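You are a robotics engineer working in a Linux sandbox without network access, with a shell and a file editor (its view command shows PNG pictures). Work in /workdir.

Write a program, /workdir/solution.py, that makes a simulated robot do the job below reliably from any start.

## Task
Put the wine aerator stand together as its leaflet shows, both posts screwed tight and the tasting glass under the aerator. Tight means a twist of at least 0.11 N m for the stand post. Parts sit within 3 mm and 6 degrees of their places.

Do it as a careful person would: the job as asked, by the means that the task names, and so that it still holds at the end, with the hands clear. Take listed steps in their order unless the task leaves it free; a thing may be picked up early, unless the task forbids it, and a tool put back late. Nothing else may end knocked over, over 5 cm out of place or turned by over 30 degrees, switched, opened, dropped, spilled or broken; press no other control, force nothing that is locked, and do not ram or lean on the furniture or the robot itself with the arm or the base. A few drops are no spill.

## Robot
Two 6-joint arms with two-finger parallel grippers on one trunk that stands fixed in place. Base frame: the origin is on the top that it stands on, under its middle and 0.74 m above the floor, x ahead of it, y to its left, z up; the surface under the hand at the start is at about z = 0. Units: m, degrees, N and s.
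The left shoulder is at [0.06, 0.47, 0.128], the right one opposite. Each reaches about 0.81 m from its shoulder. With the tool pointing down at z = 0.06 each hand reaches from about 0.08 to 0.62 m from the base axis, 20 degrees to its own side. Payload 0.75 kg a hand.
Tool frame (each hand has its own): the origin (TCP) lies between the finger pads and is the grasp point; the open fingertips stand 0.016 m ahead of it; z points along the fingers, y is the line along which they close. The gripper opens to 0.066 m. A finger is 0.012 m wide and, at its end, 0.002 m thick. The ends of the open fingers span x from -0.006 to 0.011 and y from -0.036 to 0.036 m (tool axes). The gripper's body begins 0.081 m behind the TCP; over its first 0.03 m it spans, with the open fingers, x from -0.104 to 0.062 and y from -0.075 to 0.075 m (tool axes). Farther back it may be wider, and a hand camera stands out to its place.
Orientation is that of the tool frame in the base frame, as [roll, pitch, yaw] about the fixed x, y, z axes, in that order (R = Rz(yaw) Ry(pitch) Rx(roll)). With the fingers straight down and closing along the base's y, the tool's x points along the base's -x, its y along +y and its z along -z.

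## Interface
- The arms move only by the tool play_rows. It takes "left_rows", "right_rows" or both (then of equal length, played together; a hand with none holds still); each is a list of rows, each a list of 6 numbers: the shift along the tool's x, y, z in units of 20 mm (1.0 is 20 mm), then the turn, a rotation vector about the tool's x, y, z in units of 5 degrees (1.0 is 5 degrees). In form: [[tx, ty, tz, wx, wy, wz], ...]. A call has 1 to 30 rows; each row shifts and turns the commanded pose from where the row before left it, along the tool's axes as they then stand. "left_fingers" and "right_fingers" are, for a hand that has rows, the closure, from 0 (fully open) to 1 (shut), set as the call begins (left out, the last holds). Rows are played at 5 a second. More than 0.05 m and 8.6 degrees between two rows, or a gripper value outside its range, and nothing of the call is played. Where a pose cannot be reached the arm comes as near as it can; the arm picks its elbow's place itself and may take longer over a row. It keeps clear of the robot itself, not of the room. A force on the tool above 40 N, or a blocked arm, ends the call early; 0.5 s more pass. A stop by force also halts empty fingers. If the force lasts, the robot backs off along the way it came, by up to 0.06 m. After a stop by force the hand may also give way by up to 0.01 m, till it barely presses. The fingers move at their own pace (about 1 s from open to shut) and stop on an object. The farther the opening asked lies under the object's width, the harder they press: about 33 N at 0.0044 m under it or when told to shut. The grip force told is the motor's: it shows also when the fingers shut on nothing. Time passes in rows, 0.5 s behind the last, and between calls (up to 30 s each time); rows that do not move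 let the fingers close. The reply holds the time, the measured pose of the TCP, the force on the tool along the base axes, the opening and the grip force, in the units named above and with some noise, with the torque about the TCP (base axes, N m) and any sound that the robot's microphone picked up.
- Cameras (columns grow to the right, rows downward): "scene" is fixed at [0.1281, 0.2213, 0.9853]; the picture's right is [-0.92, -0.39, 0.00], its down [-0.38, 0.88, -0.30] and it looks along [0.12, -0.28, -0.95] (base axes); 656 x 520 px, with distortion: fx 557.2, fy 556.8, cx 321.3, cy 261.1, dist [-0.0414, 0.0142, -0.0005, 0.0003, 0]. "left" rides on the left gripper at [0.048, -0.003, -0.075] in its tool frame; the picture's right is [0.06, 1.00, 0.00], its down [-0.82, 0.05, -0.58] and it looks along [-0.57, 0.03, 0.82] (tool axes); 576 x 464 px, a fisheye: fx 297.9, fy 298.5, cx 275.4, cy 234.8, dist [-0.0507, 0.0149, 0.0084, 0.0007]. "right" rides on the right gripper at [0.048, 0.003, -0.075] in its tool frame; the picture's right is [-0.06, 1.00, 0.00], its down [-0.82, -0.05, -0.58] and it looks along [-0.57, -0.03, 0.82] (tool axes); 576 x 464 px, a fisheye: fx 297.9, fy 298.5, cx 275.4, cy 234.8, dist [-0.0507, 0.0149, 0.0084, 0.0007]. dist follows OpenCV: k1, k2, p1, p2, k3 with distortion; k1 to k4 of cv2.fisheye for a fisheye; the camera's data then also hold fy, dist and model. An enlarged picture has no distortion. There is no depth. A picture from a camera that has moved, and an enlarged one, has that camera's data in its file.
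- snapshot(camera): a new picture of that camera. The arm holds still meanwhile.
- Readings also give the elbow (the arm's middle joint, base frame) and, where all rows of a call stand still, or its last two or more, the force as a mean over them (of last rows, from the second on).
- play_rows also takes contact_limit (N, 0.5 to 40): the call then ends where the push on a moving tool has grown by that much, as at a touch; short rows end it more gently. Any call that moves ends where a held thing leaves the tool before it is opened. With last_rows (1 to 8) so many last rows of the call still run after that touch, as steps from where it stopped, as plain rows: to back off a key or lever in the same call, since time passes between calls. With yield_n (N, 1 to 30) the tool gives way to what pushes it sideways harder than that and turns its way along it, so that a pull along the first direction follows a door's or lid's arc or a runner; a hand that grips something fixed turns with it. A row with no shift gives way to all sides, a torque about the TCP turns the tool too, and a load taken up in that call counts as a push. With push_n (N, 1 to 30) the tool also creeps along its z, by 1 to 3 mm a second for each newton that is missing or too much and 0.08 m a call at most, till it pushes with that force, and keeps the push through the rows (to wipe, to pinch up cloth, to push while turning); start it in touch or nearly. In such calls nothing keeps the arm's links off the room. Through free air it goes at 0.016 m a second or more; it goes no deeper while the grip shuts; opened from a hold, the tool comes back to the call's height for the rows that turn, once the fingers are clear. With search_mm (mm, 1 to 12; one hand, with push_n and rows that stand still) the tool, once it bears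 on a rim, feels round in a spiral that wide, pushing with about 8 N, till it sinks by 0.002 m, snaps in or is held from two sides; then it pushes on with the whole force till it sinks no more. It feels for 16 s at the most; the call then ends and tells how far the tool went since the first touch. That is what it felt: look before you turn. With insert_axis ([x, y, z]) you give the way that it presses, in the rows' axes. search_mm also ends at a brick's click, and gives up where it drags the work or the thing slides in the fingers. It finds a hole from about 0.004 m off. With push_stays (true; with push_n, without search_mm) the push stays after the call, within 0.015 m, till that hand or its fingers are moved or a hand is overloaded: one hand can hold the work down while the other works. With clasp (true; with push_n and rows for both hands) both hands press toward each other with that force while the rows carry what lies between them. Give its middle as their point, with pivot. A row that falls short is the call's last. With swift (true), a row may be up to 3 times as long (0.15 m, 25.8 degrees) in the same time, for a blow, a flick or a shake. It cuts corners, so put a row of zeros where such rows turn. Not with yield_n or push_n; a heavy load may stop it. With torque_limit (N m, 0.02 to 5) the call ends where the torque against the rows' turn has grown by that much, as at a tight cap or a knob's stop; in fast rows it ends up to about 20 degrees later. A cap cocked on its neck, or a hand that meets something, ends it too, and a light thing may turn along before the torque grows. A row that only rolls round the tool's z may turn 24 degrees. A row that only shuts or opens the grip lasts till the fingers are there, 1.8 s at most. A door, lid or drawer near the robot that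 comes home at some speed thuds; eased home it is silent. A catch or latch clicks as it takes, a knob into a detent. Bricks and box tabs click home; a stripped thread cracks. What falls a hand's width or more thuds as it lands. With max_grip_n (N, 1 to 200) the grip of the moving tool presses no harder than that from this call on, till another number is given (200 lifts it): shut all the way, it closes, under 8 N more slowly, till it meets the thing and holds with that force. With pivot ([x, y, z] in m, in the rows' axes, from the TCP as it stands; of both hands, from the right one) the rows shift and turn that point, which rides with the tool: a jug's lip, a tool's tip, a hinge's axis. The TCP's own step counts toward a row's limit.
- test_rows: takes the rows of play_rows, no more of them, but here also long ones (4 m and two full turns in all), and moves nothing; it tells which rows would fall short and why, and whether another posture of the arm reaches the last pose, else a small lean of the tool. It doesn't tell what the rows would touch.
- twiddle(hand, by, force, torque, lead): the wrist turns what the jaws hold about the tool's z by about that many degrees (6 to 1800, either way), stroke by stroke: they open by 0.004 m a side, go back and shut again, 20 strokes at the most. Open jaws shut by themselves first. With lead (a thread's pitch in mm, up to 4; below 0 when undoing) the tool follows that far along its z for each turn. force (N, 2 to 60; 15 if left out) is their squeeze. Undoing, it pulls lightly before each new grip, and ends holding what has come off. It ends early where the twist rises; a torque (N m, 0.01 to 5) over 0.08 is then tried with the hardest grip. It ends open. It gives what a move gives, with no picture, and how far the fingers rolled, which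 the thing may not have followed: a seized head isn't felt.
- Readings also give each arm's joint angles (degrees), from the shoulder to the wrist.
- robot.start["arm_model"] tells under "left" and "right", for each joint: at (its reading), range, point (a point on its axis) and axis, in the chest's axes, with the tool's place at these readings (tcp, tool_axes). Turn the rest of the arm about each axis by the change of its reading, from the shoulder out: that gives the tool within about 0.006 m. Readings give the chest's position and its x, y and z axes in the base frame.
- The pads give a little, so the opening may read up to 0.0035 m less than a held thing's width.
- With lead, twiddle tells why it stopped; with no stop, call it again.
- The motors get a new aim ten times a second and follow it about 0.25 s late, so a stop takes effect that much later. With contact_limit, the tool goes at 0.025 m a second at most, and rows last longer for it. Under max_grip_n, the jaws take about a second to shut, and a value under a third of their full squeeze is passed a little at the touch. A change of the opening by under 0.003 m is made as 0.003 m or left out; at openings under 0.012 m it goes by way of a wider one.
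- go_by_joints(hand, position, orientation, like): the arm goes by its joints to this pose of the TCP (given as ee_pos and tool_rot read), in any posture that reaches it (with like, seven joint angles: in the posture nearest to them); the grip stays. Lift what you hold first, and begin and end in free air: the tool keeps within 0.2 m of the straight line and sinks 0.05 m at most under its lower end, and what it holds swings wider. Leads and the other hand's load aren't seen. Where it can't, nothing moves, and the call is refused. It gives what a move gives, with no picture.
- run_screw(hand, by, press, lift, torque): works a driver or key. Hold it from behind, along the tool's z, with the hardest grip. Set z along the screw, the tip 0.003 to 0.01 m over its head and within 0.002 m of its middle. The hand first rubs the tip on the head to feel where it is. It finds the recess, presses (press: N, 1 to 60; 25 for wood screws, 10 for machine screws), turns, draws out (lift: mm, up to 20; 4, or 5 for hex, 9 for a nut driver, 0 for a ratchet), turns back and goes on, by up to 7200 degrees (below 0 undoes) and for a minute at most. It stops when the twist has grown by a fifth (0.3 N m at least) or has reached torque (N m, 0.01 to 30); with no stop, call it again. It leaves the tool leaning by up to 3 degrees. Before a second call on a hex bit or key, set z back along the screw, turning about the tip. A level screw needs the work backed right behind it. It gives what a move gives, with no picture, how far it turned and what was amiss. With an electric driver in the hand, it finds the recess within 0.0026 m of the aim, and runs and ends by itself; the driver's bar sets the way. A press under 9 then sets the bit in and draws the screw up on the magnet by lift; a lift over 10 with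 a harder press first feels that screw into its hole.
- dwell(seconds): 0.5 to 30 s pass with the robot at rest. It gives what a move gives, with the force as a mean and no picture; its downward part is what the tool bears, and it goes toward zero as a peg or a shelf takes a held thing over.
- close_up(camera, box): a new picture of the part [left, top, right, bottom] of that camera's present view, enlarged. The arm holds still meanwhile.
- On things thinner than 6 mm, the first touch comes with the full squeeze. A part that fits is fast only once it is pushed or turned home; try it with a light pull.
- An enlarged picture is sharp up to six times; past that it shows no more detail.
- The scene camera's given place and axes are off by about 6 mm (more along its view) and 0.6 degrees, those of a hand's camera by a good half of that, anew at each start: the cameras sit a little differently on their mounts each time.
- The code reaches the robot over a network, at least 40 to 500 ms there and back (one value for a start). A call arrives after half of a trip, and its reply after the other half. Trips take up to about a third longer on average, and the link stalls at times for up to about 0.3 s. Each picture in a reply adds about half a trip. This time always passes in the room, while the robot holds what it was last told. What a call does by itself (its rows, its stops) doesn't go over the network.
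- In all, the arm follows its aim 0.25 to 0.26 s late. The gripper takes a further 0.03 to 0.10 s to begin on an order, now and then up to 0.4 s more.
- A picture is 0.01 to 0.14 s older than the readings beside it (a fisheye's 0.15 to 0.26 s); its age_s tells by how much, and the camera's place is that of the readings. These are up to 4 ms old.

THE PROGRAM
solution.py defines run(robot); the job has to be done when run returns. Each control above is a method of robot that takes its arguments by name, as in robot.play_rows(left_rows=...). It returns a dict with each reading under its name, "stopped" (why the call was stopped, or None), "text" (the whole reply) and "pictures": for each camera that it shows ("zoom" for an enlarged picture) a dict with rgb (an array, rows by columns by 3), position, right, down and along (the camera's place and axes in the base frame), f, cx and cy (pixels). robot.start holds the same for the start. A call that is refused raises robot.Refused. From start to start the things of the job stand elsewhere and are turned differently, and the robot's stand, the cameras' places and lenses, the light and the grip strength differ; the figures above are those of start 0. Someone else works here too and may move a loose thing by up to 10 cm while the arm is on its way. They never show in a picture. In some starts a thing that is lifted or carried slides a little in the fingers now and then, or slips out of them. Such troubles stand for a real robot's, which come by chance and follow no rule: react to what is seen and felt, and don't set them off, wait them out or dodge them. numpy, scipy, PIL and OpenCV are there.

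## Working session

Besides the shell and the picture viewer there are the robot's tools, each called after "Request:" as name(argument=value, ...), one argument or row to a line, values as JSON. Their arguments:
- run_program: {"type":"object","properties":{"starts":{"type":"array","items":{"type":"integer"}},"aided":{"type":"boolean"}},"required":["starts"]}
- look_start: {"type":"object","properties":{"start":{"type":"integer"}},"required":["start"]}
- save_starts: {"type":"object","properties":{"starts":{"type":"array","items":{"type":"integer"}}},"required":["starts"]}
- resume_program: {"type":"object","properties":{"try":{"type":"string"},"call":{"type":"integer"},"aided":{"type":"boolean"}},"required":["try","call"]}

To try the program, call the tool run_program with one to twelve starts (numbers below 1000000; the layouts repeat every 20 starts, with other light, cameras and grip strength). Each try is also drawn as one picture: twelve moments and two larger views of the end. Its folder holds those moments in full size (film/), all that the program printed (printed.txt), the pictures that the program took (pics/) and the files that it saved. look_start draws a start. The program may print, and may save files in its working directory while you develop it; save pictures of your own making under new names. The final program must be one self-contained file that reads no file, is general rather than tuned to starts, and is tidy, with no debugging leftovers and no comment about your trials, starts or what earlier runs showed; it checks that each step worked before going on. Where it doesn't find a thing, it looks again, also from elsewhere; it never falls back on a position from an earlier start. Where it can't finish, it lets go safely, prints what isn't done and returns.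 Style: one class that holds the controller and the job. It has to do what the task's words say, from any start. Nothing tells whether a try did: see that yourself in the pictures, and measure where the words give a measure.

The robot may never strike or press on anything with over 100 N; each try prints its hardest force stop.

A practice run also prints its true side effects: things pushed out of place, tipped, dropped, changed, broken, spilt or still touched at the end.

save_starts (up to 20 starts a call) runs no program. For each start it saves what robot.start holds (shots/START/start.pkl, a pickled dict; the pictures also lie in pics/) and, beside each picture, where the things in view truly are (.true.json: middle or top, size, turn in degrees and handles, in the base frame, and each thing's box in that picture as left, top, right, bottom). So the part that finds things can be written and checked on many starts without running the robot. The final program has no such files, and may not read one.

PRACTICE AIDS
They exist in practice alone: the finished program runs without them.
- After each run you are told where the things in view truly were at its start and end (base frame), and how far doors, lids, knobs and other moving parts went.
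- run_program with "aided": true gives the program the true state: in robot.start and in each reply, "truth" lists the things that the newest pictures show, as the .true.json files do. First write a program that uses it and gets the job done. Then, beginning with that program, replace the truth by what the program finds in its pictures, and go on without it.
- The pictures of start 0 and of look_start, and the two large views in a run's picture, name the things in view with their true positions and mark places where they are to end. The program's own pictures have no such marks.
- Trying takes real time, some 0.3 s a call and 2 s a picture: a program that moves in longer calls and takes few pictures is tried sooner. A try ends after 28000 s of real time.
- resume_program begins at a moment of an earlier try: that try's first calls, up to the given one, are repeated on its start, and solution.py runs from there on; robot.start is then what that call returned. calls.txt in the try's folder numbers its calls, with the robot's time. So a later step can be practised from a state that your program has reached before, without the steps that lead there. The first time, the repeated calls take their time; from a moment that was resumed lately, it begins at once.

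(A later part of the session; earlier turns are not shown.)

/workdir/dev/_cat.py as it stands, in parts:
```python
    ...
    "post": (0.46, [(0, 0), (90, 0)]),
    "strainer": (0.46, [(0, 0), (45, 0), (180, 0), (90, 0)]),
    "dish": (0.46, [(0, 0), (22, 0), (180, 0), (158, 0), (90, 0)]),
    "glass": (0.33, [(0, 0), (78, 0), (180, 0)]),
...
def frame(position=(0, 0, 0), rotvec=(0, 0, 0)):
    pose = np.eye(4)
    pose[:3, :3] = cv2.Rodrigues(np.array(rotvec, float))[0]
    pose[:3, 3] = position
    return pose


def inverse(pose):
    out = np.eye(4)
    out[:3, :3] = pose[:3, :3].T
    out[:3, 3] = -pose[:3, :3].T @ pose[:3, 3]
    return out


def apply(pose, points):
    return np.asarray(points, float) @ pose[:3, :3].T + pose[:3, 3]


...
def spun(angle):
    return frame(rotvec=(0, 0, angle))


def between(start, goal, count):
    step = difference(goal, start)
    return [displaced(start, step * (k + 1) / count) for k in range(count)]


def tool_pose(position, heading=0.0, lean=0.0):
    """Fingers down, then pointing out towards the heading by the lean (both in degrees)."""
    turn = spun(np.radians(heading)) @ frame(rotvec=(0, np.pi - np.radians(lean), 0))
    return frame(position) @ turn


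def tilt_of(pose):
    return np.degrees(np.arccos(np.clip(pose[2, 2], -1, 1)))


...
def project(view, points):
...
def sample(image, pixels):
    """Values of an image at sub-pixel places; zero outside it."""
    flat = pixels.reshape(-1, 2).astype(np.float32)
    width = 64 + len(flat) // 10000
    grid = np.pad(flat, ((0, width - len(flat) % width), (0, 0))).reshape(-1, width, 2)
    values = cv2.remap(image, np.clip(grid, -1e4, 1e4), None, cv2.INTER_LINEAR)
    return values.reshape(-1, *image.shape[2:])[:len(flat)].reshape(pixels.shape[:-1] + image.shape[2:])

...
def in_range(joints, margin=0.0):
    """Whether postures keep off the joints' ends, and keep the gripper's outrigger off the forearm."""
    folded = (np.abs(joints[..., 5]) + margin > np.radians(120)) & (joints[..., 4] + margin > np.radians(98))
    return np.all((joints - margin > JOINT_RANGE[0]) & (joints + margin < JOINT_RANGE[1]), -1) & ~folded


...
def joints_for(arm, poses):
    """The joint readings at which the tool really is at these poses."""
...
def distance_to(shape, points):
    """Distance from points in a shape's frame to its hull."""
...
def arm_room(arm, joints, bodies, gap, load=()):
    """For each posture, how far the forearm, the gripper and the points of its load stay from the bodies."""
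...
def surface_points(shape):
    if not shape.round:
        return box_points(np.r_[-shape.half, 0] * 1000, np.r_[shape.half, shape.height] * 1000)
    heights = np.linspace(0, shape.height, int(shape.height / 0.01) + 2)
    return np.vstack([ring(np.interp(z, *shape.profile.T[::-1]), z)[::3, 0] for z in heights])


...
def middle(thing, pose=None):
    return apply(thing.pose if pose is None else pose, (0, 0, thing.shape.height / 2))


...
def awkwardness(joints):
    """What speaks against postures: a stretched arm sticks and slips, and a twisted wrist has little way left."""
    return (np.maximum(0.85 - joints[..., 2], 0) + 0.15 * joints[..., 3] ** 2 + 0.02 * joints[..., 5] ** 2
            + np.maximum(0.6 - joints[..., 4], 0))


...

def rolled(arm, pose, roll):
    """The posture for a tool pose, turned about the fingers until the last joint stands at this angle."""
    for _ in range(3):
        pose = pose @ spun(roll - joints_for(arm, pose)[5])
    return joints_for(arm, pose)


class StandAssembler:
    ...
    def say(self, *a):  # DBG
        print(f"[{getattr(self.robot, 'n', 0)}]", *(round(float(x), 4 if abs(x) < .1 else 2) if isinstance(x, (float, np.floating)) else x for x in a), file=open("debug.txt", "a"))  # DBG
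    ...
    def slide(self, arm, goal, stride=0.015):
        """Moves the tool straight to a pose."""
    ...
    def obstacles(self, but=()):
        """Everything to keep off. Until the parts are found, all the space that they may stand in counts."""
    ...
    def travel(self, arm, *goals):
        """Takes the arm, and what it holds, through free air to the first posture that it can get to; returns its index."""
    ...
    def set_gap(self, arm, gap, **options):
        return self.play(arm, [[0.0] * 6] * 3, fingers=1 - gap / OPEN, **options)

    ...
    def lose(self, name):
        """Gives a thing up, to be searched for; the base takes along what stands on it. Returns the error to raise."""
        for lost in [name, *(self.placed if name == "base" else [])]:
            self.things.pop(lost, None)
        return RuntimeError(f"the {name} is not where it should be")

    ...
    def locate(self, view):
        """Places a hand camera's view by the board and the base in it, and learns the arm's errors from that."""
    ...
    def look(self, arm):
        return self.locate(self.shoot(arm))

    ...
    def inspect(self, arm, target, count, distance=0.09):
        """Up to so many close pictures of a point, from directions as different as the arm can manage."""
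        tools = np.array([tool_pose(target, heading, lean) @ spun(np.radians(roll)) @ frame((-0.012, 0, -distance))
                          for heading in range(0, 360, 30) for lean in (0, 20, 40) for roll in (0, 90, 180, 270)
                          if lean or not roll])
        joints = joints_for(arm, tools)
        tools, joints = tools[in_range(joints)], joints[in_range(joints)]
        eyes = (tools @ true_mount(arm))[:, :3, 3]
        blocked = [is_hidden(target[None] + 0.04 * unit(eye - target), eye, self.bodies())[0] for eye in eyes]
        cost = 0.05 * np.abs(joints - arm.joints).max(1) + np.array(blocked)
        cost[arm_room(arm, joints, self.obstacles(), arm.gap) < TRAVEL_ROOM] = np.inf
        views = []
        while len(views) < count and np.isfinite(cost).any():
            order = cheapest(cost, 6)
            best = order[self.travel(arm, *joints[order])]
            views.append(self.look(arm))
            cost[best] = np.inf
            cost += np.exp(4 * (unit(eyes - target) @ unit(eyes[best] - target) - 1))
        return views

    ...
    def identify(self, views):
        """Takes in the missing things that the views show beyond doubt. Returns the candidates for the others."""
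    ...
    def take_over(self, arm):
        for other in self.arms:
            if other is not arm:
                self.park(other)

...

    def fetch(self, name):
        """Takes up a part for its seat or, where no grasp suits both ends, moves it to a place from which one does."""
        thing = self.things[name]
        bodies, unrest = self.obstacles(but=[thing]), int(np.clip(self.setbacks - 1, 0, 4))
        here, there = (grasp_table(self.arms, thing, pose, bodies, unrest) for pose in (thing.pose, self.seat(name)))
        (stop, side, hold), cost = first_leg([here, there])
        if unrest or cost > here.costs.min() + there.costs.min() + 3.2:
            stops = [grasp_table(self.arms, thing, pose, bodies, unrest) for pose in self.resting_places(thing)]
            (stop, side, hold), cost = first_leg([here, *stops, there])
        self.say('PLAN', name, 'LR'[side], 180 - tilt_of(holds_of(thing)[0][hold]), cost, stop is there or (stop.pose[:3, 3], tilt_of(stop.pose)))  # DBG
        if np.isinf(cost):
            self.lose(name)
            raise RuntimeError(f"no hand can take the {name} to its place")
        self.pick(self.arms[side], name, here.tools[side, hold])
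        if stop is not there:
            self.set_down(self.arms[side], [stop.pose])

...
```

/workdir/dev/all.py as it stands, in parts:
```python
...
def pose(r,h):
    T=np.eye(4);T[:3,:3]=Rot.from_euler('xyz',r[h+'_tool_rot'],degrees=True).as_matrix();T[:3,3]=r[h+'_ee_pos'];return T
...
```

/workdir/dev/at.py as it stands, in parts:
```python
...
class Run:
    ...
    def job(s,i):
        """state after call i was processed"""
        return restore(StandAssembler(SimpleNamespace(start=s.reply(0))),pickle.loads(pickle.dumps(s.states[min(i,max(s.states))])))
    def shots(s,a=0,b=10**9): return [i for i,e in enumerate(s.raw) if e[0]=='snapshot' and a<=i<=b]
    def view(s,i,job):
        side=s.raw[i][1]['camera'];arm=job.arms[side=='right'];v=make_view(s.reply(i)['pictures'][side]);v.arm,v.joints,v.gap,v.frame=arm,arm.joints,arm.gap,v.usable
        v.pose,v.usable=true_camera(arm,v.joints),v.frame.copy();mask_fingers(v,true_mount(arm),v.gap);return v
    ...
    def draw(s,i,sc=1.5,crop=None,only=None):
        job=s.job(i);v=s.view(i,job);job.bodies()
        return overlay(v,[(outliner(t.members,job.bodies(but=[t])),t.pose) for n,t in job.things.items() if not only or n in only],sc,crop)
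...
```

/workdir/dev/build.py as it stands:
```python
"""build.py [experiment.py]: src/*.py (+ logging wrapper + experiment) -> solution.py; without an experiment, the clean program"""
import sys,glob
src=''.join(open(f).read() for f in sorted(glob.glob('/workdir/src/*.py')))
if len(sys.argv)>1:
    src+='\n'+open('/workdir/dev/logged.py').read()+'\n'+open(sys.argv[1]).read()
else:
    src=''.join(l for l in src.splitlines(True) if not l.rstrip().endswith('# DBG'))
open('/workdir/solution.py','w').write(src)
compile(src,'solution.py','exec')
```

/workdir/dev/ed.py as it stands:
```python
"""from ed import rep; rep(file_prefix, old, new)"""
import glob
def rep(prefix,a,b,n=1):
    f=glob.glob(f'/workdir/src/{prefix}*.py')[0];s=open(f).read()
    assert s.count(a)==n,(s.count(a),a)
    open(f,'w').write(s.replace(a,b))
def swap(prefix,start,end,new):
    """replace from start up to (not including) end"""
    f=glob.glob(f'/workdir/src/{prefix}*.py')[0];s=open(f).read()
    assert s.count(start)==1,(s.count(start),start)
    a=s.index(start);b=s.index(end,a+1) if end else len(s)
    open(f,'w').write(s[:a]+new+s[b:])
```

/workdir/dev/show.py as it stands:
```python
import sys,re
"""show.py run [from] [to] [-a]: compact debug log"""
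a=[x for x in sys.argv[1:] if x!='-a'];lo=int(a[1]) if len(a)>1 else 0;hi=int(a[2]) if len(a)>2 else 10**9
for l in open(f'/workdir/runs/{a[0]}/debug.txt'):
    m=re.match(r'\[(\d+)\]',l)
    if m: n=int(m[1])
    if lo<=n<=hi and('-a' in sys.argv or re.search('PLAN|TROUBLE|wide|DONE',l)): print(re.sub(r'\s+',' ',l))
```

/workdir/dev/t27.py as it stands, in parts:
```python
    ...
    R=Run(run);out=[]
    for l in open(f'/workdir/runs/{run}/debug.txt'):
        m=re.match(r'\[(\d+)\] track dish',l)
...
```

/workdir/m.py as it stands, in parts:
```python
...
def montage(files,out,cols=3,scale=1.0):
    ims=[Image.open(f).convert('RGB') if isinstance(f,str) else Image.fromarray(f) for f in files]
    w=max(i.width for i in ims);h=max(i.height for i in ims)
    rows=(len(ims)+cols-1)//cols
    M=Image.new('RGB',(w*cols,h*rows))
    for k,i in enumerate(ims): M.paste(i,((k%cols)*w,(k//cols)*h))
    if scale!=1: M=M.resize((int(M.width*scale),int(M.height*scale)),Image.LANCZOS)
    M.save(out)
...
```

Request:
run_program(
  starts=[43,45,57,61,62,64,68,71],
  aided=true,
)

```text
start 43: the program ran to its end; ended at 1607 s after 948 calls; force stops 0; side effects: none; picture: runs/025_start43/film.png
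truly, at the start (base frame, m): steel drip dish middle [0.288, 0.186, 0.018], turned 96.0 degrees; stemless tasting glass middle [0.183, 0.145, 0.046], turned 70.0 degrees; oak bridge middle [0.429, -0.23, 0.026], turned -90.0 degrees; wine aerator middle [0.206, -0.009, 0.053], turned -123.0 degrees; sediment strainer middle [0.197, -0.265, 0.023], turned -153.0 degrees; stand post middle [0.414, 0.17, 0.084], turned -90.0 degrees; stand post middle [0.414, 0.255, 0.084], turned -90.0 degrees; slate stand base middle [0.324, 0.0, 0.024], turned -90.0 degrees; aerator stand work board middle [0.344, 0.0, 0.031], turned -90.0 degrees; aerator stand leaflet middle [0.632, -0.084, 0.133], turned -92.0 degrees
truly, at the end (base frame, m): steel drip dish middle [0.324, 0.0, 0.029], turned 85.0 degrees; stemless tasting glass middle [0.324, 0.0, 0.061], turned -123.0 degrees; oak bridge middle [0.323, 0.0, 0.167], turned -89.0 degrees; wine aerator middle [0.322, 0.0, 0.166], turned -101.0 degrees; sediment strainer middle [0.322, 0.0, 0.207], turned -151.0 degrees; stand post middle [0.323, 0.063, 0.1], turned -125.0 degrees; stand post middle [0.324, -0.061, 0.1], turned -111.0 degrees; sealed tea tin middle [0.154, 0.645, 0.011], turned -90.0 degrees; chocolate carton middle [0.034, 0.645, 0.01], turned -90.0 degrees
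drop first post [391. 216. 139.]; inverted dish; drop glass [249.  48. 139.]; inverted strainer; The stand is put together.

start 45: the program ran to its end; ended at 1809 s after 964 calls; force stops 0; side effects: none; picture: runs/025_start45/film.png
truly, at the start (base frame, m): steel drip dish middle [0.186, 0.228, 0.018], turned 7.0 degrees; stemless tasting glass middle [0.279, 0.176, 0.046], turned -131.0 degrees; oak bridge middle [0.429, -0.23, 0.026], turned -90.0 degrees; wine aerator middle [0.193, 0.115, 0.053], turned -173.0 degrees; sediment strainer middle [0.245, -0.25, 0.023], turned 16.0 degrees; stand post middle [0.414, 0.17, 0.084], turned -90.0 degrees; stand post middle [0.414, 0.255, 0.084], turned -90.0 degrees; slate stand base middle [0.324, 0.0, 0.024], turned -90.0 degrees; aerator stand work board middle [0.344, 0.0, 0.031], turned -90.0 degrees; aerator stand leaflet middle [0.632, -0.012, 0.133], turned -89.0 degrees
truly, at the end (base frame, m): steel drip dish middle [0.326, -0.003, 0.029], turned -39.0 degrees; stemless tasting glass middle [0.326, -0.001, 0.061], turned 145.0 degrees; oak bridge middle [0.325, -0.003, 0.167], turned -92.0 degrees; wine aerator middle [0.325, -0.003, 0.166], turned -171.0 degrees; sediment strainer middle [0.325, -0.003, 0.207], turned 44.0 degrees; stand post middle [0.323, -0.064, 0.1], turned -117.0 degrees; stand post middle [0.328, 0.06, 0.1], turned -114.0 degrees; sealed tea tin middle [0.154, 0.645, 0.011], turned -90.0 degrees; chocolate carton middle [0.034, 0.645, 0.01], turned -90.0 degrees
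drop second post [389. 132. 128.]; drop dish [294.  49. 198.]; drop bridge [ 431. -146.  127.]; drop strainer [ 355. -159.  222.]; The stand is put together.

start 57: the program ran to its end; ended at 1566 s after 855 calls; force stops 0; side effects: none; picture: runs/025_start57/film.png
truly, at the start (base frame, m): steel drip dish middle [0.181, -0.062, 0.018], turned -15.0 degrees; stemless tasting glass middle [0.235, 0.278, 0.046], turned -101.0 degrees; oak bridge middle [0.429, -0.23, 0.026], turned -90.0 degrees; wine aerator middle [0.209, -0.148, 0.03], turned -88.0 degrees; sediment strainer middle [0.261, -0.273, 0.023], turned 111.0 degrees; stand post middle [0.414, 0.17, 0.084], turned -90.0 degrees; stand post middle [0.414, 0.255, 0.084], turned -90.0 degrees; slate stand base middle [0.324, 0.0, 0.024], turned -90.0 degrees; aerator stand work board middle [0.344, 0.0, 0.031], turned -90.0 degrees; aerator stand leaflet middle [0.635, -0.019, 0.133], turned -90.0 degrees
truly, at the end (base frame, m): steel drip dish middle [0.322, -0.002, 0.029], turned -70.0 degrees; stemless tasting glass middle [0.323, -0.001, 0.061], turned 140.0 degrees; oak bridge middle [0.323, -0.002, 0.167], turned -91.0 degrees; wine aerator middle [0.323, -0.002, 0.166], turned 179.0 degrees; sediment strainer middle [0.323, -0.002, 0.207], turned -104.0 degrees; stand post middle [0.324, 0.06, 0.1], turned -45.0 degrees; stand post middle [0.321, -0.064, 0.1], turned -124.0 degrees; sealed tea tin middle [0.154, 0.645, 0.011], turned -90.0 degrees; chocolate carton middle [0.034, 0.645, 0.01], turned -90.0 degrees
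drop second post [367. 101. 131.]; inverted dish; drop glass [283.  35. 297.]; inverted strainer; The stand is put together.

start 61: the program ran to its end; ended at 1576 s after 810 calls; force stops 0; side effects: none; picture: runs/025_start61/film.png
truly, at the start (base frame, m): steel drip dish middle [0.184, 0.067, 0.018], turned -57.0 degrees; stemless tasting glass middle [0.12, 0.227, 0.028], turned 80.0 degrees; oak bridge middle [0.429, -0.23, 0.026], turned -90.0 degrees; wine aerator middle [0.213, -0.111, 0.053], turned 159.0 degrees; sediment strainer middle [0.252, -0.258, 0.023], turned 120.0 degrees; stand post middle [0.414, 0.17, 0.084], turned -90.0 degrees; stand post middle [0.414, 0.255, 0.084], turned -90.0 degrees; slate stand base middle [0.324, 0.0, 0.024], turned -90.0 degrees; aerator stand work board middle [0.344, 0.0, 0.031], turned -90.0 degrees; aerator stand leaflet middle [0.625, 0.054, 0.133], turned -90.0 degrees
truly, at the end (base frame, m): steel drip dish middle [0.321, -0.003, 0.029], turned -33.0 degrees; stemless tasting glass middle [0.32, -0.002, 0.061], turned -130.0 degrees; oak bridge middle [0.32, -0.002, 0.167], turned -89.0 degrees; wine aerator middle [0.32, -0.003, 0.166], turned 2.0 degrees; sediment strainer middle [0.319, -0.003, 0.207], turned 14.0 degrees; stand post middle [0.32, 0.061, 0.1], turned -136.0 degrees; stand post middle [0.321, -0.063, 0.1], turned -128.0 degrees; sealed tea tin middle [0.154, 0.645, 0.011], turned -90.0 degrees; chocolate carton middle [0.034, 0.645, 0.01], turned -90.0 degrees
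drop first post [371. 178. 153.]; drop dish [280.  21. 113.]; drop aerator [267. -19. 234.]; drop strainer [ 287. -111.  244.]; The stand is put together.

start 62: the program ran to its end; ended at 1794 s after 940 calls; force stops 0; side effects: none; picture: runs/025_start62/film.png
truly, at the start (base frame, m): steel drip dish middle [0.131, 0.077, 0.018], turned -25.0 degrees; stemless tasting glass middle [0.136, 0.23, 0.046], turned 103.0 degrees; oak bridge middle [0.379, -0.23, 0.026], turned -90.0 degrees; wine aerator middle [0.167, -0.272, 0.053], turned -145.0 degrees; sediment strainer middle [0.169, -0.021, 0.023], turned -168.0 degrees; stand post middle [0.364, 0.17, 0.084], turned -90.0 degrees; stand post middle [0.364, 0.255, 0.084], turned -90.0 degrees; slate stand base middle [0.274, 0.0, 0.024], turned -90.0 degrees; aerator stand work board middle [0.294, 0.0, 0.031], turned -90.0 degrees; aerator stand leaflet middle [0.577, -0.001, 0.133], turned -89.0 degrees
truly, at the end (base frame, m): steel drip dish middle [0.273, -0.001, 0.029], turned -23.0 degrees; stemless tasting glass middle [0.253, -0.118, 0.038], turned -137.0 degrees; oak bridge middle [0.379, -0.23, 0.026], turned -90.0 degrees; wine aerator middle [0.167, -0.272, 0.053], turned -145.0 degrees; sediment strainer middle [0.17, -0.018, 0.023], turned -172.0 degrees; stand post middle [0.275, 0.061, 0.1], turned -111.0 degrees; stand post middle [0.27, -0.063, 0.1], turned -141.0 degrees; sealed tea tin middle [0.104, 0.645, 0.011], turned -90.0 degrees
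drop second post [332. 131. 123.]; drop dish [192.  31.  76.]; drop glass [230.   7. 140.]; Not done: glass, bridge, aerator, strainer (no hand can take the glass to its place).

start 64: the program ran to its end; ended at 1604 s after 873 calls; force stops 0; side effects: none; picture: runs/025_start64/film.png
truly, at the start (base frame, m): steel drip dish middle [0.186, 0.18, 0.018], turned 21.0 degrees; stemless tasting glass middle [0.234, 0.085, 0.046], turned -170.0 degrees; oak bridge middle [0.429, -0.28, 0.026], turned -90.0 degrees; wine aerator middle [0.216, -0.113, 0.053], turned 51.0 degrees; sediment strainer middle [0.244, -0.33, 0.023], turned -56.0 degrees; stand post middle [0.414, 0.12, 0.084], turned -90.0 degrees; stand post middle [0.414, 0.205, 0.084], turned -90.0 degrees; slate stand base middle [0.324, -0.05, 0.024], turned -90.0 degrees; aerator stand work board middle [0.344, -0.05, 0.031], turned -90.0 degrees; aerator stand leaflet middle [0.63, -0.033, 0.133], turned -88.0 degrees
truly, at the end (base frame, m): steel drip dish middle [0.322, -0.052, 0.029], turned 58.0 degrees; stemless tasting glass middle [0.322, -0.052, 0.061], turned -143.0 degrees; oak bridge middle [0.322, -0.052, 0.167], turned -91.0 degrees; wine aerator middle [0.323, -0.051, 0.166], turned 70.0 degrees; sediment strainer middle [0.323, -0.05, 0.207], turned -91.0 degrees; stand post middle [0.323, 0.01, 0.1], turned -110.0 degrees; stand post middle [0.321, -0.114, 0.1], turned -158.0 degrees; sealed tea tin middle [0.154, 0.595, 0.011], turned -90.0 degrees; chocolate carton middle [0.034, 0.595, 0.01], turned -90.0 degrees
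drop second post [341.  33. 135.]; drop dish [379. -41. 224.]; drop glass [420.  10. 183.]; inverted strainer; The stand is put together.

start 68: the program ran to its end; ended at 2931 s after 1256 calls; force stops 0; side effects: none; picture: runs/025_start68/film.png
truly, at the start (base frame, m): steel drip dish middle [0.177, 0.141, 0.018], turned -160.0 degrees; stemless tasting glass middle [0.185, 0.246, 0.046], turned 113.0 degrees; oak bridge middle [0.429, -0.23, 0.026], turned -90.0 degrees; wine aerator middle [0.188, -0.061, 0.053], turned 9.0 degrees; sediment strainer middle [0.197, -0.268, 0.023], turned 160.0 degrees; stand post middle [0.414, 0.17, 0.084], turned -90.0 degrees; stand post middle [0.414, 0.255, 0.084], turned -90.0 degrees; slate stand base middle [0.324, 0.0, 0.024], turned -90.0 degrees; aerator stand work board middle [0.344, 0.0, 0.031], turned -90.0 degrees; aerator stand leaflet middle [0.622, -0.033, 0.133], turned -90.0 degrees
truly, at the end (base frame, m): steel drip dish middle [0.324, -0.003, 0.029], turned -114.0 degrees; stemless tasting glass middle [0.324, -0.003, 0.061], turned -35.0 degrees; oak bridge middle [0.324, -0.002, 0.167], turned -91.0 degrees; wine aerator middle [0.325, -0.001, 0.166], turned 101.0 degrees; sediment strainer middle [0.273, -0.16, 0.075], turned 153.0 degrees; stand post middle [0.324, 0.059, 0.1], turned -131.0 degrees; stand post middle [0.323, -0.065, 0.1], turned -119.0 degrees; sealed tea tin middle [0.154, 0.645, 0.011], turned -90.0 degrees; chocolate carton middle [0.034, 0.645, 0.01], turned -90.0 degrees
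drop second post [393. 146. 125.]; drop dish [330.   2. 114.]; drop glass [303.  15. 176.]; drop strainer [ 281. -153.  157.]; Not done: strainer (the strainer is not where it should be).

start 71: the program ran to its end; ended at 1386 s after 839 calls; force stops 0; side effects: none; picture: runs/025_start71/film.png
truly, at the start (base frame, m): steel drip dish middle [0.225, 0.149, 0.018], turned 99.0 degrees; stemless tasting glass middle [0.217, -0.014, 0.046], turned -81.0 degrees; oak bridge middle [0.429, -0.23, 0.026], turned -90.0 degrees; wine aerator middle [0.191, -0.262, 0.053], turned 23.0 degrees; sediment strainer middle [0.171, -0.14, 0.021], turned -18.0 degrees; stand post middle [0.414, 0.17, 0.084], turned -90.0 degrees; stand post middle [0.414, 0.255, 0.084], turned -90.0 degrees; slate stand base middle [0.324, 0.0, 0.024], turned -90.0 degrees; aerator stand work board middle [0.344, 0.0, 0.031], turned -90.0 degrees; aerator stand leaflet middle [0.631, 0.001, 0.133], turned -88.0 degrees
truly, at the end (base frame, m): steel drip dish middle [0.321, -0.005, 0.029], turned 114.0 degrees; stemless tasting glass middle [0.322, -0.004, 0.061], turned -130.0 degrees; oak bridge middle [0.32, -0.005, 0.167], turned -90.0 degrees; wine aerator middle [0.32, -0.005, 0.166], turned 42.0 degrees; sediment strainer middle [0.321, -0.005, 0.207], turned -87.0 degrees; stand post middle [0.321, 0.058, 0.1], turned -110.0 degrees; stand post middle [0.321, -0.066, 0.1], turned -133.0 degrees; sealed tea tin middle [0.154, 0.645, 0.011], turned -90.0 degrees; chocolate carton middle [0.034, 0.645, 0.01], turned -90.0 degrees
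drop second post [383. 133. 123.]; drop dish [234. 103.  90.]; drop bridge [335.  -9. 219.]; inverted strainer; The stand is put together.
```

```bash
cd /workdir/dev; export OMP_NUM_THREADS=1; for r in 62 68; do echo == $r; python3 show.py 025_start$r | cut -c1-130 | awk 'NR<=28'; done; python3 - <<'E'
from at import *
ims=[]
for run,pt in (('025_start62',(.253,-.118,.038)),('025_start68',(.273,-.16,.075))):
    R=Run(run);sh=R.shots()[-14:];best=[]
    for i in sh:
        j=R.job(i);v=R.view(i,j);px=project(v,np.array([pt]))
        if sample(v.usable,px)[0]>.9: best.append((np.linalg.norm(v.pose[:3,3]-pt),i))
    for d,i in sorted(best)[:2]: ims.append(R.draw(i,1.0))
montage(ims,'/workdir/v/a.png',2,1)
E
```

```text
== 62
[39] PLAN first post L 20.0 1.57 True 
[174] PLAN second post L 0.0 1.5 True 
[192] TROUBLE dropped on purpose 
[217] PLAN second post L 0.0 1.5 True 
[338] PLAN dish R 0.0 2.34 True 
[358] TROUBLE dropped on purpose 
[401] PLAN dish L 0.0 2.87 True 
[439] PLAN glass L 0.0 1.72 True 
[457] TROUBLE dropped on purpose 
[500] PLAN glass L 0.0 inf (array([ 0.29, -0.12, 0.03]), np.float64(77.68125955864161)) 
[500] TROUBLE no hand can take the glass to its place 
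[540] PLAN glass L 0.0 inf (array([ 0.29, -0.12, 0.03]), np.float64(77.52071916591802)) 
[540] TROUBLE no hand can take the glass to its place 
[580] PLAN glass L 0.0 inf (array([ 0.29, -0.12, 0.03]), np.float64(77.68195107049486)) 
[580] TROUBLE no hand can take the glass to its place 
[620] PLAN glass L 0.0 inf (array([ 0.29, -0.12, 0.03]), np.float64(77.57988806070705)) 
[620] TROUBLE no hand can take the glass to its place 
[657] PLAN glass L 0.0 inf (array([ 0.29, -0.12, 0.03]), np.float64(77.47711972165222)) 
[657] TROUBLE no hand can take the glass to its place 
[697] PLAN glass L 0.0 inf (array([ 0.29, -0.12, 0.03]), np.float64(77.22403575801444)) 
[697] TROUBLE no hand can take the glass to its place 
[737] PLAN glass L 0.0 inf (array([ 0.29, -0.12, 0.03]), np.float64(77.51759941459595)) 
[737] TROUBLE no hand can take the glass to its place 
[777] PLAN glass L 0.0 inf (array([ 0.29, -0.12, 0.03]), np.float64(77.44030003310883)) 
[777] TROUBLE no hand can take the glass to its place 
[817] PLAN glass L 0.0 inf (array([ 0.29, -0.12, 0.03]), np.float64(77.60571512329169)) 
[817] TROUBLE no hand can take the glass to its place 
[857] PLAN glass L 0.0 inf (array([ 0.29, -0.12, 0.03]), np.float64(77.44413690610179)) 
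== 68
[39] PLAN first post L 20.0 1.57 True 
[179] PLAN second post L 0.0 1.5 True 
[199] TROUBLE dropped on purpose 
[223] PLAN second post L 0.0 1.5 True 
[349] PLAN dish L 0.0 2.41 True 
[368] TROUBLE dropped on purpose 
[411] PLAN dish L 0.0 3.73 True 
[462] PLAN glass L 0.0 1.73 True 
[482] TROUBLE dropped on purpose 
[522] PLAN glass R 60.0 5.08 True 
[567] PLAN bridge R 20.0 1.64 True 
[602] PLAN aerator R 30.0 2.0 True 
[649] PLAN strainer R 20.0 2.35 True 
[669] TROUBLE dropped on purpose 
[731] TROUBLE the strainer is nowhere to be seen 
[789] TROUBLE the strainer is nowhere to be seen 
[850] TROUBLE the strainer is nowhere to be seen 
[908] TROUBLE the strainer is nowhere to be seen 
[965] TROUBLE the strainer is nowhere to be seen 
[1027] TROUBLE the strainer is nowhere to be seen 
[1088] TROUBLE the strainer is nowhere to be seen 
[1151] TROUBLE the strainer is nowhere to be seen 
[1192] PLAN strainer R 30.0 4.69 True 
[1196] TROUBLE the strainer is not where it should be 
```

View /workdir/v/a.png

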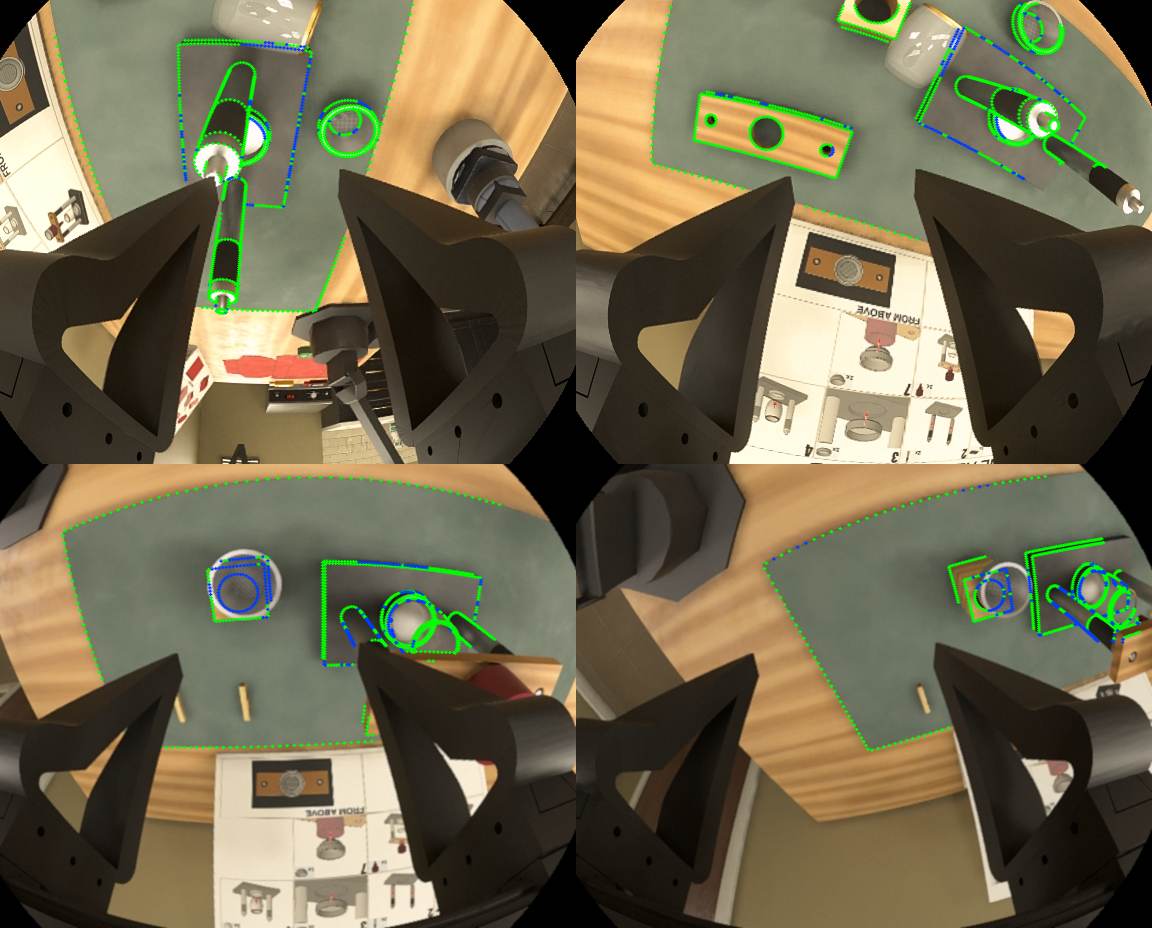

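```bash
cd /workdir/dev; export OMP_NUM_THREADS=1; for r in $(ls ../runs | grep -E "^02[123]"); do grep -H "TROUBLE" ../runs/$r/debug.txt | sed 's|../runs/||; s|/debug.txt||' | cut -c1-150 | head -3; done; echo; for r in $(ls ../runs | grep -E "^02[45]"); do grep -H "TROUBLE" ../runs/$r/debug.txt | grep -v "on purpose\|no hand\|nowhere" | sed 's|../runs/||; s|/debug.txt||' | cut -c1-130 | head -4; done | grep "^025"
```

```text
021_start11:[374] TROUBLE the glass is not where it was
021_start12:[426] TROUBLE the right arm was stopped: stopped in row 9 (right hand): the held thing left the tool; the commanded pose is now the measur
021_start16:[405] TROUBLE the right arm was stopped: stopped in row 2 (right hand): the force on the tool passed its limit at 40 N (the readings are f
021_start16:[605] TROUBLE the base is not where it was
021_start5:[189] TROUBLE the first post does not go into its seat
021_start5:[194] TROUBLE the post cannot be made out in the fingers
021_start5:[253] TROUBLE the post cannot be made out in the fingers
021_start9:[540] TROUBLE the base is not where it was
021_start9:[618] TROUBLE the base is not where it was
021_start9:[663] TROUBLE the base is not where it was
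022_start13:[482] TROUBLE the right arm was stopped: stopped in row 9 (right hand): the held thing left the tool; the commanded pose is now the measur
022_start13:[620] TROUBLE the right arm was stopped: stopped in row 8 (right hand): the held thing left the tool; the commanded pose is now the measur
022_start13:[666] TROUBLE the strainer is not where it should be
022_start15:[428] TROUBLE the glass is not where it should be
022_start9:[369] TROUBLE the dish cannot be set down the way it is held
023_start21:[502] TROUBLE the right arm was stopped: stopped in row 13 (right hand): the held thing left the tool; the commanded pose is now the measu
023_start21:[550] TROUBLE the aerator cannot be taken that way
023_start24:[400] TROUBLE the glass cannot be set down the way it is held
023_start29:[520] TROUBLE the strainer is not where it should be
023_start29:[572] TROUBLE the right arm was stopped: stopped in row 6 (right hand): the held thing left the tool; the commanded pose is now the measur
023_start29:[618] TROUBLE the strainer is not where it should be
023_start33:[359] TROUBLE the glass is not where it should be
023_start36:[326] TROUBLE the dish is not where it should be
023_start36:[448] TROUBLE the right arm has no free way
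023_start36:[453] TROUBLE the right arm has no free way
023_start39:[330] TROUBLE the dish cannot be set down the way it is held

025_start43:[485] TROUBLE the dish is not where it should be
025_start43:[850] TROUBLE the strainer is not where it should be
025_start57:[438] TROUBLE the dish is not where it should be
025_start57:[763] TROUBLE the strainer is not where it should be
025_start64:[778] TROUBLE the strainer is not where it should be
025_start68:[1196] TROUBLE the strainer is not where it should be
025_start71:[592] TROUBLE the left arm was stopped: stopped in row 9 (left hand): the held thing left the tool; the commanded pose
025_start71:[749] TROUBLE the strainer is not where it should be
```

```bash
cd /workdir/dev; export OMP_NUM_THREADS=1; python3 - <<'E'
from ed import rep,swap
rep('00','''    "strainer": (0.46, [(0, 0), (45, 0), (180, 0), (90, 0)]),
    "dish": (0.46, [(0, 0), (22, 0), (180, 0), (158, 0), (90, 0)]),''','''    "strainer": (0.46, [(0, 0), (45, 0), (180, 0), (90, 0), (135, 0), (0, 0.052), (180, 0.052)]),
    "dish": (0.46, [(0, 0), (22, 0), (180, 0), (158, 0), (90, 0), (0, 0.052), (180, 0.052)]),''')
rep('55','''def rolled(arm, pose, roll):''','''def shoves(arm, thing, bodies):
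    """Ways to push a thing 6 cm along the ground with shut fingers: the room that each wins, and its tool poses."""
    points, centre = apply(thing.pose, surface_points(thing.shape)), middle(thing)
    standing = [(shape, pose) for shape, pose in bodies if pose[2, 3] + shape.height > points[:, 2].min() + 0.004]
    for heading in np.radians(np.arange(0, 360, 15)):
        way = spun(heading)[:3, 0]
        space = np.array([np.min([distance_to(shape, apply(inverse(pose), points + way * length))
                                  for shape, pose in standing], 0) for length in np.linspace(0, 0.06, 7)])
        if space.min() < min(space[0].min(), 0.002) - 0.002:
            continue
        behind = centre + way * (((points - centre) @ way).min() - 0.016) + (0, 0, 0.012)
        stops = behind + np.outer((0, 0, 0.07, 0.06), way) + np.outer((0.07, 0, 0, 0.07), (0, 0, 1))
        for turn in range(0, 360, 30):
            tools = np.array([tool_pose(stop, turn) for stop in stops])
            joints = joints_for(arm, np.vstack([between(a, b, 7) for a, b in zip(tools, tools[1:])]))
            if in_range(joints, 0.04).all() and (clear := arm_room(arm, joints, bodies, 0).min()) > 0.003:
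                yield space[-1].clip(0, 0.04).mean() + min(clear, 0.01) - 0.01 * awkwardness(joints).max(), tools


def rolled(arm, pose, roll):''')
rep('60','''    def fetch(self, name):''','''    def shove(self, thing):
        """Pushes a thing out of a place that is too tight to take it from."""
        bodies = self.obstacles(but=[thing])
        ways = [(gain, arm, tools) for arm in self.arms for gain, tools in shoves(arm, thing, bodies)]
        if ways:
            _, arm, tools = max(ways, key=lambda way: way[0])
            self.say('SHOVE', arm.side, tools[1:3, :3, 3])  # DBG
            self.take_over(arm)
            self.set_gap(arm, 0)
            self.travel(arm, joints_for(arm, tools[0]))
            self.look(arm)
            for tool in tools:
                self.slide(arm, tool, 0.006)

    def fetch(self, name):''')
rep('60','''        if np.isinf(cost):
            self.lose(name)
''','''        if np.isinf(cost):
            if self.setbacks:
                self.shove(thing)
            self.lose(name)
''')
E
cat > t29.py <<'E'
from at import *
def redo(run,a,b,name):
    R=Run(run);job=R.job(b-1);job.say=lambda *a:print(*a)
    views=[R.view(i,R.job(i)) for i in R.shots(a,b)]
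    for v in views: v.arm=job.arms[v.arm.side=='right'];job.locate(v)
    job.things.pop(name,None);t0=time.time();d=job.identify(views)
    print(run,f'{time.time()-t0:.0f}s',(middle(job.things[name]).round(3),tilt_of(job.things[name].pose)) if name in job.things else [(round(x.score,2),x.pose[:3,3].round(3),round(tilt_of(x.pose))) for x in d[name][:4]])
    return job,views
if __name__=='__main__':
    job,_=redo('025_start62',460,499,'glass');th=job.things['glass'];t0=time.time()
    w=[(g,a.side,t[1:3,:3,3].round(3),t[0,:2,0].round(2)) for a in job.arms for g,t in shoves(a,th,job.obstacles(but=[th]))]
    print(len(w),time.time()-t0);[print(x) for x in sorted(w,key=lambda x:-x[0])[:3]]
    redo('025_start68',672,710,'strainer');redo('025_start68',672,730,'strainer')
E
python3 t29.py
```

```text
025_start62 3s (array([ 0.25, -0.11,  0.04]), np.float64(77.68554631844812))
0 0.662106990814209
025_start68 5s (array([ 0.28, -0.15,  0.08]), np.float64(0.0))
025_start68 5s (array([ 0.28, -0.15,  0.08]), np.float64(0.0))
```

```bash
cd /workdir/dev; export OMP_NUM_THREADS=1; python3 - <<'E'
from t29 import *
job,_=redo('025_start62',460,499,'glass');thing=job.things['glass'];bodies=job.obstacles(but=[thing])
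print({n:(middle(t).round(3),t.pose[:3,2].round(2),t.pose[:2,0].round(2)) for n,t in job.things.items()})
points, centre = apply(thing.pose, surface_points(thing.shape)), middle(thing)
standing = [(shape, pose) for shape, pose in bodies if pose[2, 3] + shape.height > points[:, 2].min() + 0.004]
for heading in np.radians(np.arange(0, 360, 15)):
    way = spun(heading)[:3, 0]
    space = np.array([np.min([distance_to(shape, apply(inverse(pose), points + way * length)) for shape, pose in standing], 0) for length in np.linspace(0, 0.06, 7)])
    behind = centre + way * (((points - centre) @ way).min() - 0.016) + (0, 0, 0.012)
    stops = behind + np.outer((0, 0, 0.07, 0.06), way) + np.outer((0.07, 0, 0, 0.07), (0, 0, 1))
    best=[]
    for arm in job.arms:
      c=[]
      for turn in range(0, 360, 30):
        tools = np.array([tool_pose(stop, turn) for stop in stops])
        joints = joints_for(arm, np.vstack([between(a, b, 7) for a, b in zip(tools, tools[1:])]))
        if in_range(joints, 0.04).all(): c.append(arm_room(arm, joints, bodies, 0).min())
      best.append(round(max(c)*1e3,1) if c else None)
    print(round(np.degrees(heading)),(space.min(1)*1e3).round(1),best)
E
```

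```text
025_start62 3s (array([ 0.25, -0.11,  0.04]), np.float64(77.68554631844812))
{'board': (array([0.29, 0.01, 0.01]), array([0., 0., 1.]), array([1.  , 0.01])), 'aerator': (array([ 0.17, -0.27,  0.05]), array([-0., -0.,  1.]), array([ 1., -0.])), 'bridge': (array([ 0.38, -0.22,  0.03]), array([ 0., -0.,  1.]), array([1.  , 0.01])), 'base': (array([0.27, 0.  , 0.02]), array([ 0., -0.,  1.]), array([ 1.  , -0.04])), 'block': (array([ 0.23, -0.17,  0.04]), array([-0., -0.,  1.]), array([-0.01,  1.  ])), 'first post': (array([ 0.27, -0.06,  0.1 ]), array([ 0., -0.,  1.]), array([ 1.  , -0.04])), 'second post': (array([0.27, 0.07, 0.1 ]), array([ 0., -0.,  1.]), array([ 1.  , -0.04])), 'strainer': (array([ 0.17, -0.02,  0.02]), array([0., 0., 1.]), array([ 1., -0.])), 'dish': (array([0.27, 0.  , 0.03]), array([-0., -0.,  1.]), array([-0.22,  0.97])), 'glass': (array([ 0.25, -0.11,  0.04]), array([-0.96,  0.18,  0.21]), array([-0.21,  0.06]))}
0 [0.2 1.2 3.1 2.8 2.5 2.1 1.7] [None, np.float64(0.1)]
15 [ 0.2  1.  -0.9 -3.  -4.5 -5.8 -7.1] [None, np.float64(1.4)]
30 [ 0.2 -0.8 -3.7 -6.7 -7.2 -7.9 -7.9] [None, np.float64(-3.7)]
45 [ 0.2 -2.4 -5.7 -7.5 -7.9 -7.9 -7.9] [None, np.float64(-12.0)]
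60 [ 0.2 -3.  -7.1 -7.9 -7.9 -7.9 -7.9] [None, np.float64(-17.6)]
75 [ 0.2 -3.  -7.2 -7.9 -7.9 -7.9 -7.9] [None, np.float64(-17.1)]
90 [ 0.2 -3.1 -7.2 -7.9 -7.9 -7.9 -7.9] [None, np.float64(-12.6)]
105 [ 0.2 -3.  -7.1 -7.9 -7.7 -7.5 -7.5] [None, np.float64(-5.8)]
120 [ 0.2 -3.  -6.9 -7.5 -7.5 -7.5 -7.5] [None, np.float64(0.1)]
135 [ 0.2 -1.9 -4.7 -7.2 -7.5 -7.5 -7.5] [None, np.float64(2.2)]
150 [ 0.2 -0.7 -3.  -4.5 -6.5 -7.5 -7.5] [None, np.float64(0.0)]
165 [ 0.2  1.7 -0.5 -1.7 -2.  -2.6 -1. ] [None, np.float64(0.0)]
180 [0.2 0.2 0.3 0.4 0.4 0.5 1.3] [None, np.float64(0.0)]
195 [  0.2  -2.4  -4.9  -7.4  -9.9 -11.7 -10.3] [None, np.float64(0.0)]
210 [  0.2  -4.7  -9.7 -14.7 -19.6 -21.3 -22.6] [None, np.float64(-0.0)]
225 [  0.2  -6.8 -13.8 -20.8 -20.1 -15.5 -13.5] [None, np.float64(-0.0)]
240 [  0.2  -7.5 -16.1 -21.6 -15.4  -9.8 -10.3] [None, np.float64(-2.7)]
255 [  0.2  -8.5 -16.5 -20.3 -15.1  -9.8  -9.3] [None, np.float64(-5.8)]
270 [  0.2  -8.8 -16.8 -20.  -16.3 -10.5 -11.6] [None, np.float64(-5.8)]
285 [  0.2  -8.5 -14.7 -20.7 -20.  -14.3 -13.5] [None, np.float64(-0.0)]
300 [  0.2  -6.3 -11.4 -17.1 -21.8 -21.  -16.8] [None, np.float64(0.0)]
315 [  0.2  -4.2  -8.3 -12.4 -15.7 -11.3  -4.3] [None, np.float64(0.0)]
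330 [ 0.2 -2.6 -4.1 -6.2 -8.5 -3.3  5.3] [None, np.float64(0.0)]
345 [ 0.2 -1.4 -0.5  0.3  1.1  2.7 10.9] [None, np.float64(0.0)]
```

```bash
cd /workdir/dev; export OMP_NUM_THREADS=1; python3 - <<'E'
from ed import rep,swap
swap('55','''        behind = centre + way * (((points - centre) @ way).min() - 0.016)''','''def rolled(arm, pose, roll):''','''        behind = centre + way * (((points - centre) @ way).min() - 0.016)
        stops = behind + np.outer((0, 0, 0.07, 0.06), way) + np.outer((0.07, 0, 0, 0.07), (0, 0, 1))
        for tool in tools_at(behind, (0, 0, 0.013)):
            tools = np.array([frame(stop - behind) @ tool for stop in stops])
            joints = joints_for(arm, np.vstack([between(a, b, 7) for a, b in zip(tools, tools[1:])]))
            if in_range(joints, 0.04).all() and arm_room(arm, joints[:7], [(thing.shape, thing.pose)], 0).min() > 0.004:
                clear = arm_room(arm, joints, bodies, 0).min()
                if clear > 0.003:
                    yield space[-1].clip(0, 0.04).mean() + min(clear, 0.01) - 0.01 * awkwardness(joints).max(), tools


''')
rep('10','''def tilt_of(pose):''','''def tools_at(target, point):
    """Tool poses from above, with all sorts of turns and leans, that bring a point of the tool frame to a target."""
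    return np.array([tool_pose(target, heading, lean) @ spun(np.radians(roll)) @ inverse(frame(point))
                     for heading in range(0, 360, 30) for lean in (0, 20, 40) for roll in (0, 90, 180, 270)
                     if lean or not roll])


def tilt_of(pose):''')
swap('60','''        tools = np.array([tool_pose(target, heading, lean) @ spun(np.radians(roll))''','''        joints = joints_for(arm, tools)
        tools, joints = tools[in_range''','''        tools = tools_at(target, (0.012, 0, distance))
''')
E
python3 t29.py
```

```text
025_start62 3s (array([ 0.25, -0.11,  0.04]), np.float64(77.68554631844812))
21 2.9301321506500244
(np.float64(0.03880320672715079), 'left', array([[ 0.19, -0.1 ,  0.05],
       [ 0.26, -0.11,  0.05]]), array([0.5 , 0.87]))
(np.float64(0.038697273469391516), 'right', array([[ 0.19, -0.1 ,  0.05],
       [ 0.26, -0.11,  0.05]]), array([-0.5 , -0.87]))
(np.float64(0.03788165981782761), 'right', array([[ 0.32, -0.11,  0.05],
       [ 0.24, -0.11,  0.05]]), array([-0., -1.]))
025_start68 5s (array([ 0.28, -0.15,  0.08]), np.float64(0.0))
025_start68 5s (array([ 0.28, -0.15,  0.08]), np.float64(0.0))
```

```bash
cd /workdir/dev; python3 build.py; cd ..; wc solution.py; python3 - <<'E'
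import ast,re,collections
s=open('solution.py').read();t=ast.parse(s)
words=collections.Counter(re.findall(r'[A-Za-z_]\w*',s))
for n in ast.walk(t):
    if isinstance(n,ast.FunctionDef) and words[n.name]<2: print('unused def',n.name)
for n in t.body:
    if isinstance(n,ast.Assign):
        for x in ast.walk(n.targets[0]):
            if isinstance(x,ast.Name) and words[x.id]<2: print('unused const',x.id)
for f in ast.walk(t):
    if isinstance(f,ast.FunctionDef):
        st={x.id for x in ast.walk(f) if isinstance(x,ast.Name) and isinstance(x.ctx,ast.Store)}|{a.arg for a in f.args.args}
        ld={x.id for x in ast.walk(f) if isinstance(x,ast.Name) and isinstance(x.ctx,ast.Load)}
        if st-ld-{'_'}: print('unused local',f.name,st-ld-{'_'})
at=collections.Counter((x.attr,isinstance(x.ctx,ast.Store)) for x in ast.walk(t) if isinstance(x,ast.Attribute))
print('write-only attrs',[a for a,w in at if w and (a,False) not in at])
L=s.splitlines();print([(i+1,len(l)) for i,l in enumerate(L) if len(l)>120]);print([i+1 for i,l in enumerate(L) if l!=l.rstrip()])
print([l for l in L if 'DBG' in l or 'say(' in l or 'open(' in l or 'truth' in l])
E
grep -n -B3 -A2 "^# -----" solution.py | grep -v "^--" | head -70
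```

```text
 1781 10819 90921 solution.py
unused def run
unused def __init__
unused local tool {'self'}
unused local own_side {'self'}
unused local calibrate_mount {'self'}
write-only attrs []
[(76, 123), (231, 121), (346, 121), (349, 130), (679, 126), (685, 126), (749, 123), (929, 124), (967, 122), (1023, 121), (1148, 124), (1298, 124), (1351, 121), (1361, 121), (1371, 122), (1397, 123)]
[]
['    def is_open(a, b, growth):', '        if is_open(*ends, growth):', '                if not is_open(nodes[a], nodes[b], growth):']
81-PAD = np.array([0.003, 0, 0.01])
82-NAMES = ("aerator", "bridge", "base", "block", "first post", "second post", "strainer", "dish", "glass")
83-
84:# ---------------------------------------------------------------- rigid frames
85-
86-def frame(position=(0, 0, 0), rotvec=(0, 0, 0)):
155-    return np.diag([across, across, up, *np.radians([tilt, tilt, turn])])
156-
157-
158:# ---------------------------------------------------------------- cameras
159-
160-def make_view(picture):
200-    values = cv2.remap(image, np.clip(grid, -1e4, 1e4), None, cv2.INTER_LINEAR)
201-    return values.reshape(-1, *image.shape[2:])[:len(flat)].reshape(pixels.shape[:-1] + image.shape[2:])
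202-
203:# ---------------------------------------------------------------- shapes (origin in the middle of the foot)
204-
205-def outline_rows(points, along, outward, tone=ANY):
362-        members += [(SHAPES["stud"], frame((0, y, SHAPES["base"].height))) for y in (-POST_Y, POST_Y)]
363-    return SimpleNamespace(kind=kind, shape=SHAPES[kind], members=members, pose=pose)
364-
365:# ---------------------------------------------------------------- fitting outlines to pictures
366-
367-def trace(view, outline, pose, pivot):
462-    return result
463-
464-
465:# ---------------------------------------------------------------- arms (joint angles in radians)
466-
467-def forward(shoulder, joints):
591-            for step in steps]
592-
593-
594:# ---------------------------------------------------------------- the gripper's form
595-
596-def on_fingers(points, gap):
635-GRIPPER_BODY = np.vstack([box_points(low, high) for low, high in GRIPPER_BOXES])
636-
637-
638:# ---------------------------------------------------------------- room to move
639-
640-def distance_to(shape, points):
733-    return np.maximum(np.linalg.norm(np.diff(poses[:, :3, 3], axis=0), axis=1), 0.3 * np.arccos(np.clip(cosine, -1, 1)))
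734-
735-
736:# ---------------------------------------------------------------- finding things
737-
738-def find_board(view):
902-    return displaced(pose, np.r_[0, 0, 0, unit(turn) * np.arcsin(np.linalg.norm(turn))], pivot)
903-
904-
905:# ---------------------------------------------------------------- grasps
906-
907-def opening_for(thing):
```

```bash
cd /workdir; awk 'length>120{print NR": "$0}' solution.py
```

```text
76: SEATS = {"first post": ("base", 0.016), "second post": ("base", 0.016), "dish": ("base", 0.011), "glass": ("base", 0.0145),
231:     cv2.fillPoly(space, [np.round(np.add([(0, 0), *outside, (0, outside[-1][1])], (0, 1000 * FAR))).astype(np.int32)], 0)
346:     "post": lathe([(11, 0), (11, 85), (11.2, 85), (11.2, 125), (11, 125), (11, 135), (4.8, 135), (4.8, 144), (3.5, 147)],
349:     "glass": lathe([(17, 0), (21, 5), (24, 13), (25.3, 19), (27, 28), (27.6, 36), (27.2, 46), (25.6, 58), (23.5, 69), (23.5, 72)],
679:     strewn += rng.uniform(0.2, 1, (count, 1)) * rng.normal((0, -0.3, 0, 0, 0, 0), (0.2, 0.2, 0.25, 0.1, 0.2, 0.2), (count, 6))
685:     """The postures of a short way to the goal posture, or None. It keeps its distance, the more the farther from its ends."""
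749:         inner, outer = (sample(green, project(view, shifts[:, None] + apply(spun(angle), border[:, 0] + k * border[:, 2])))
929:     """The ways to hold a thing, as tool poses in its frame, and what speaks against each. Glass is best seen from above."""
967:     """What speaks against taking up or setting down a thing at a pose with the tool so; infinite if it cannot be done."""
1023:     standing = [(shape, pose) for shape, pose in bodies if shape is not SHAPES["board"] and shape is not SHAPES["table"]]
1148:         """Takes the arm, and what it holds, through free air to the first posture that it can get to; returns its index."""
1298:         found = fit(views, outliner(thing.members, self.bodies(but=[thing])), start, spread(across, up, tilt, turn), centre)
1351:         members = [(shape, inverse(base.pose) @ thing.pose @ place) for thing in group for shape, place in thing.members]
1361:             found = wide if wide.score * (wide.count > 80) > max(0.19, (1.4 if swung else 1.25) * found.score) else found
1371:         """Updates a thing's pose from the views; tells whether they show it there. A loose dish may lie either way up."""
1397:         drops = [drop for drop in 0.007 * np.arange(-3, 8) if 0 < HOLDS[thing.kind][1] + drop < thing.shape.height + 0.005]
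```

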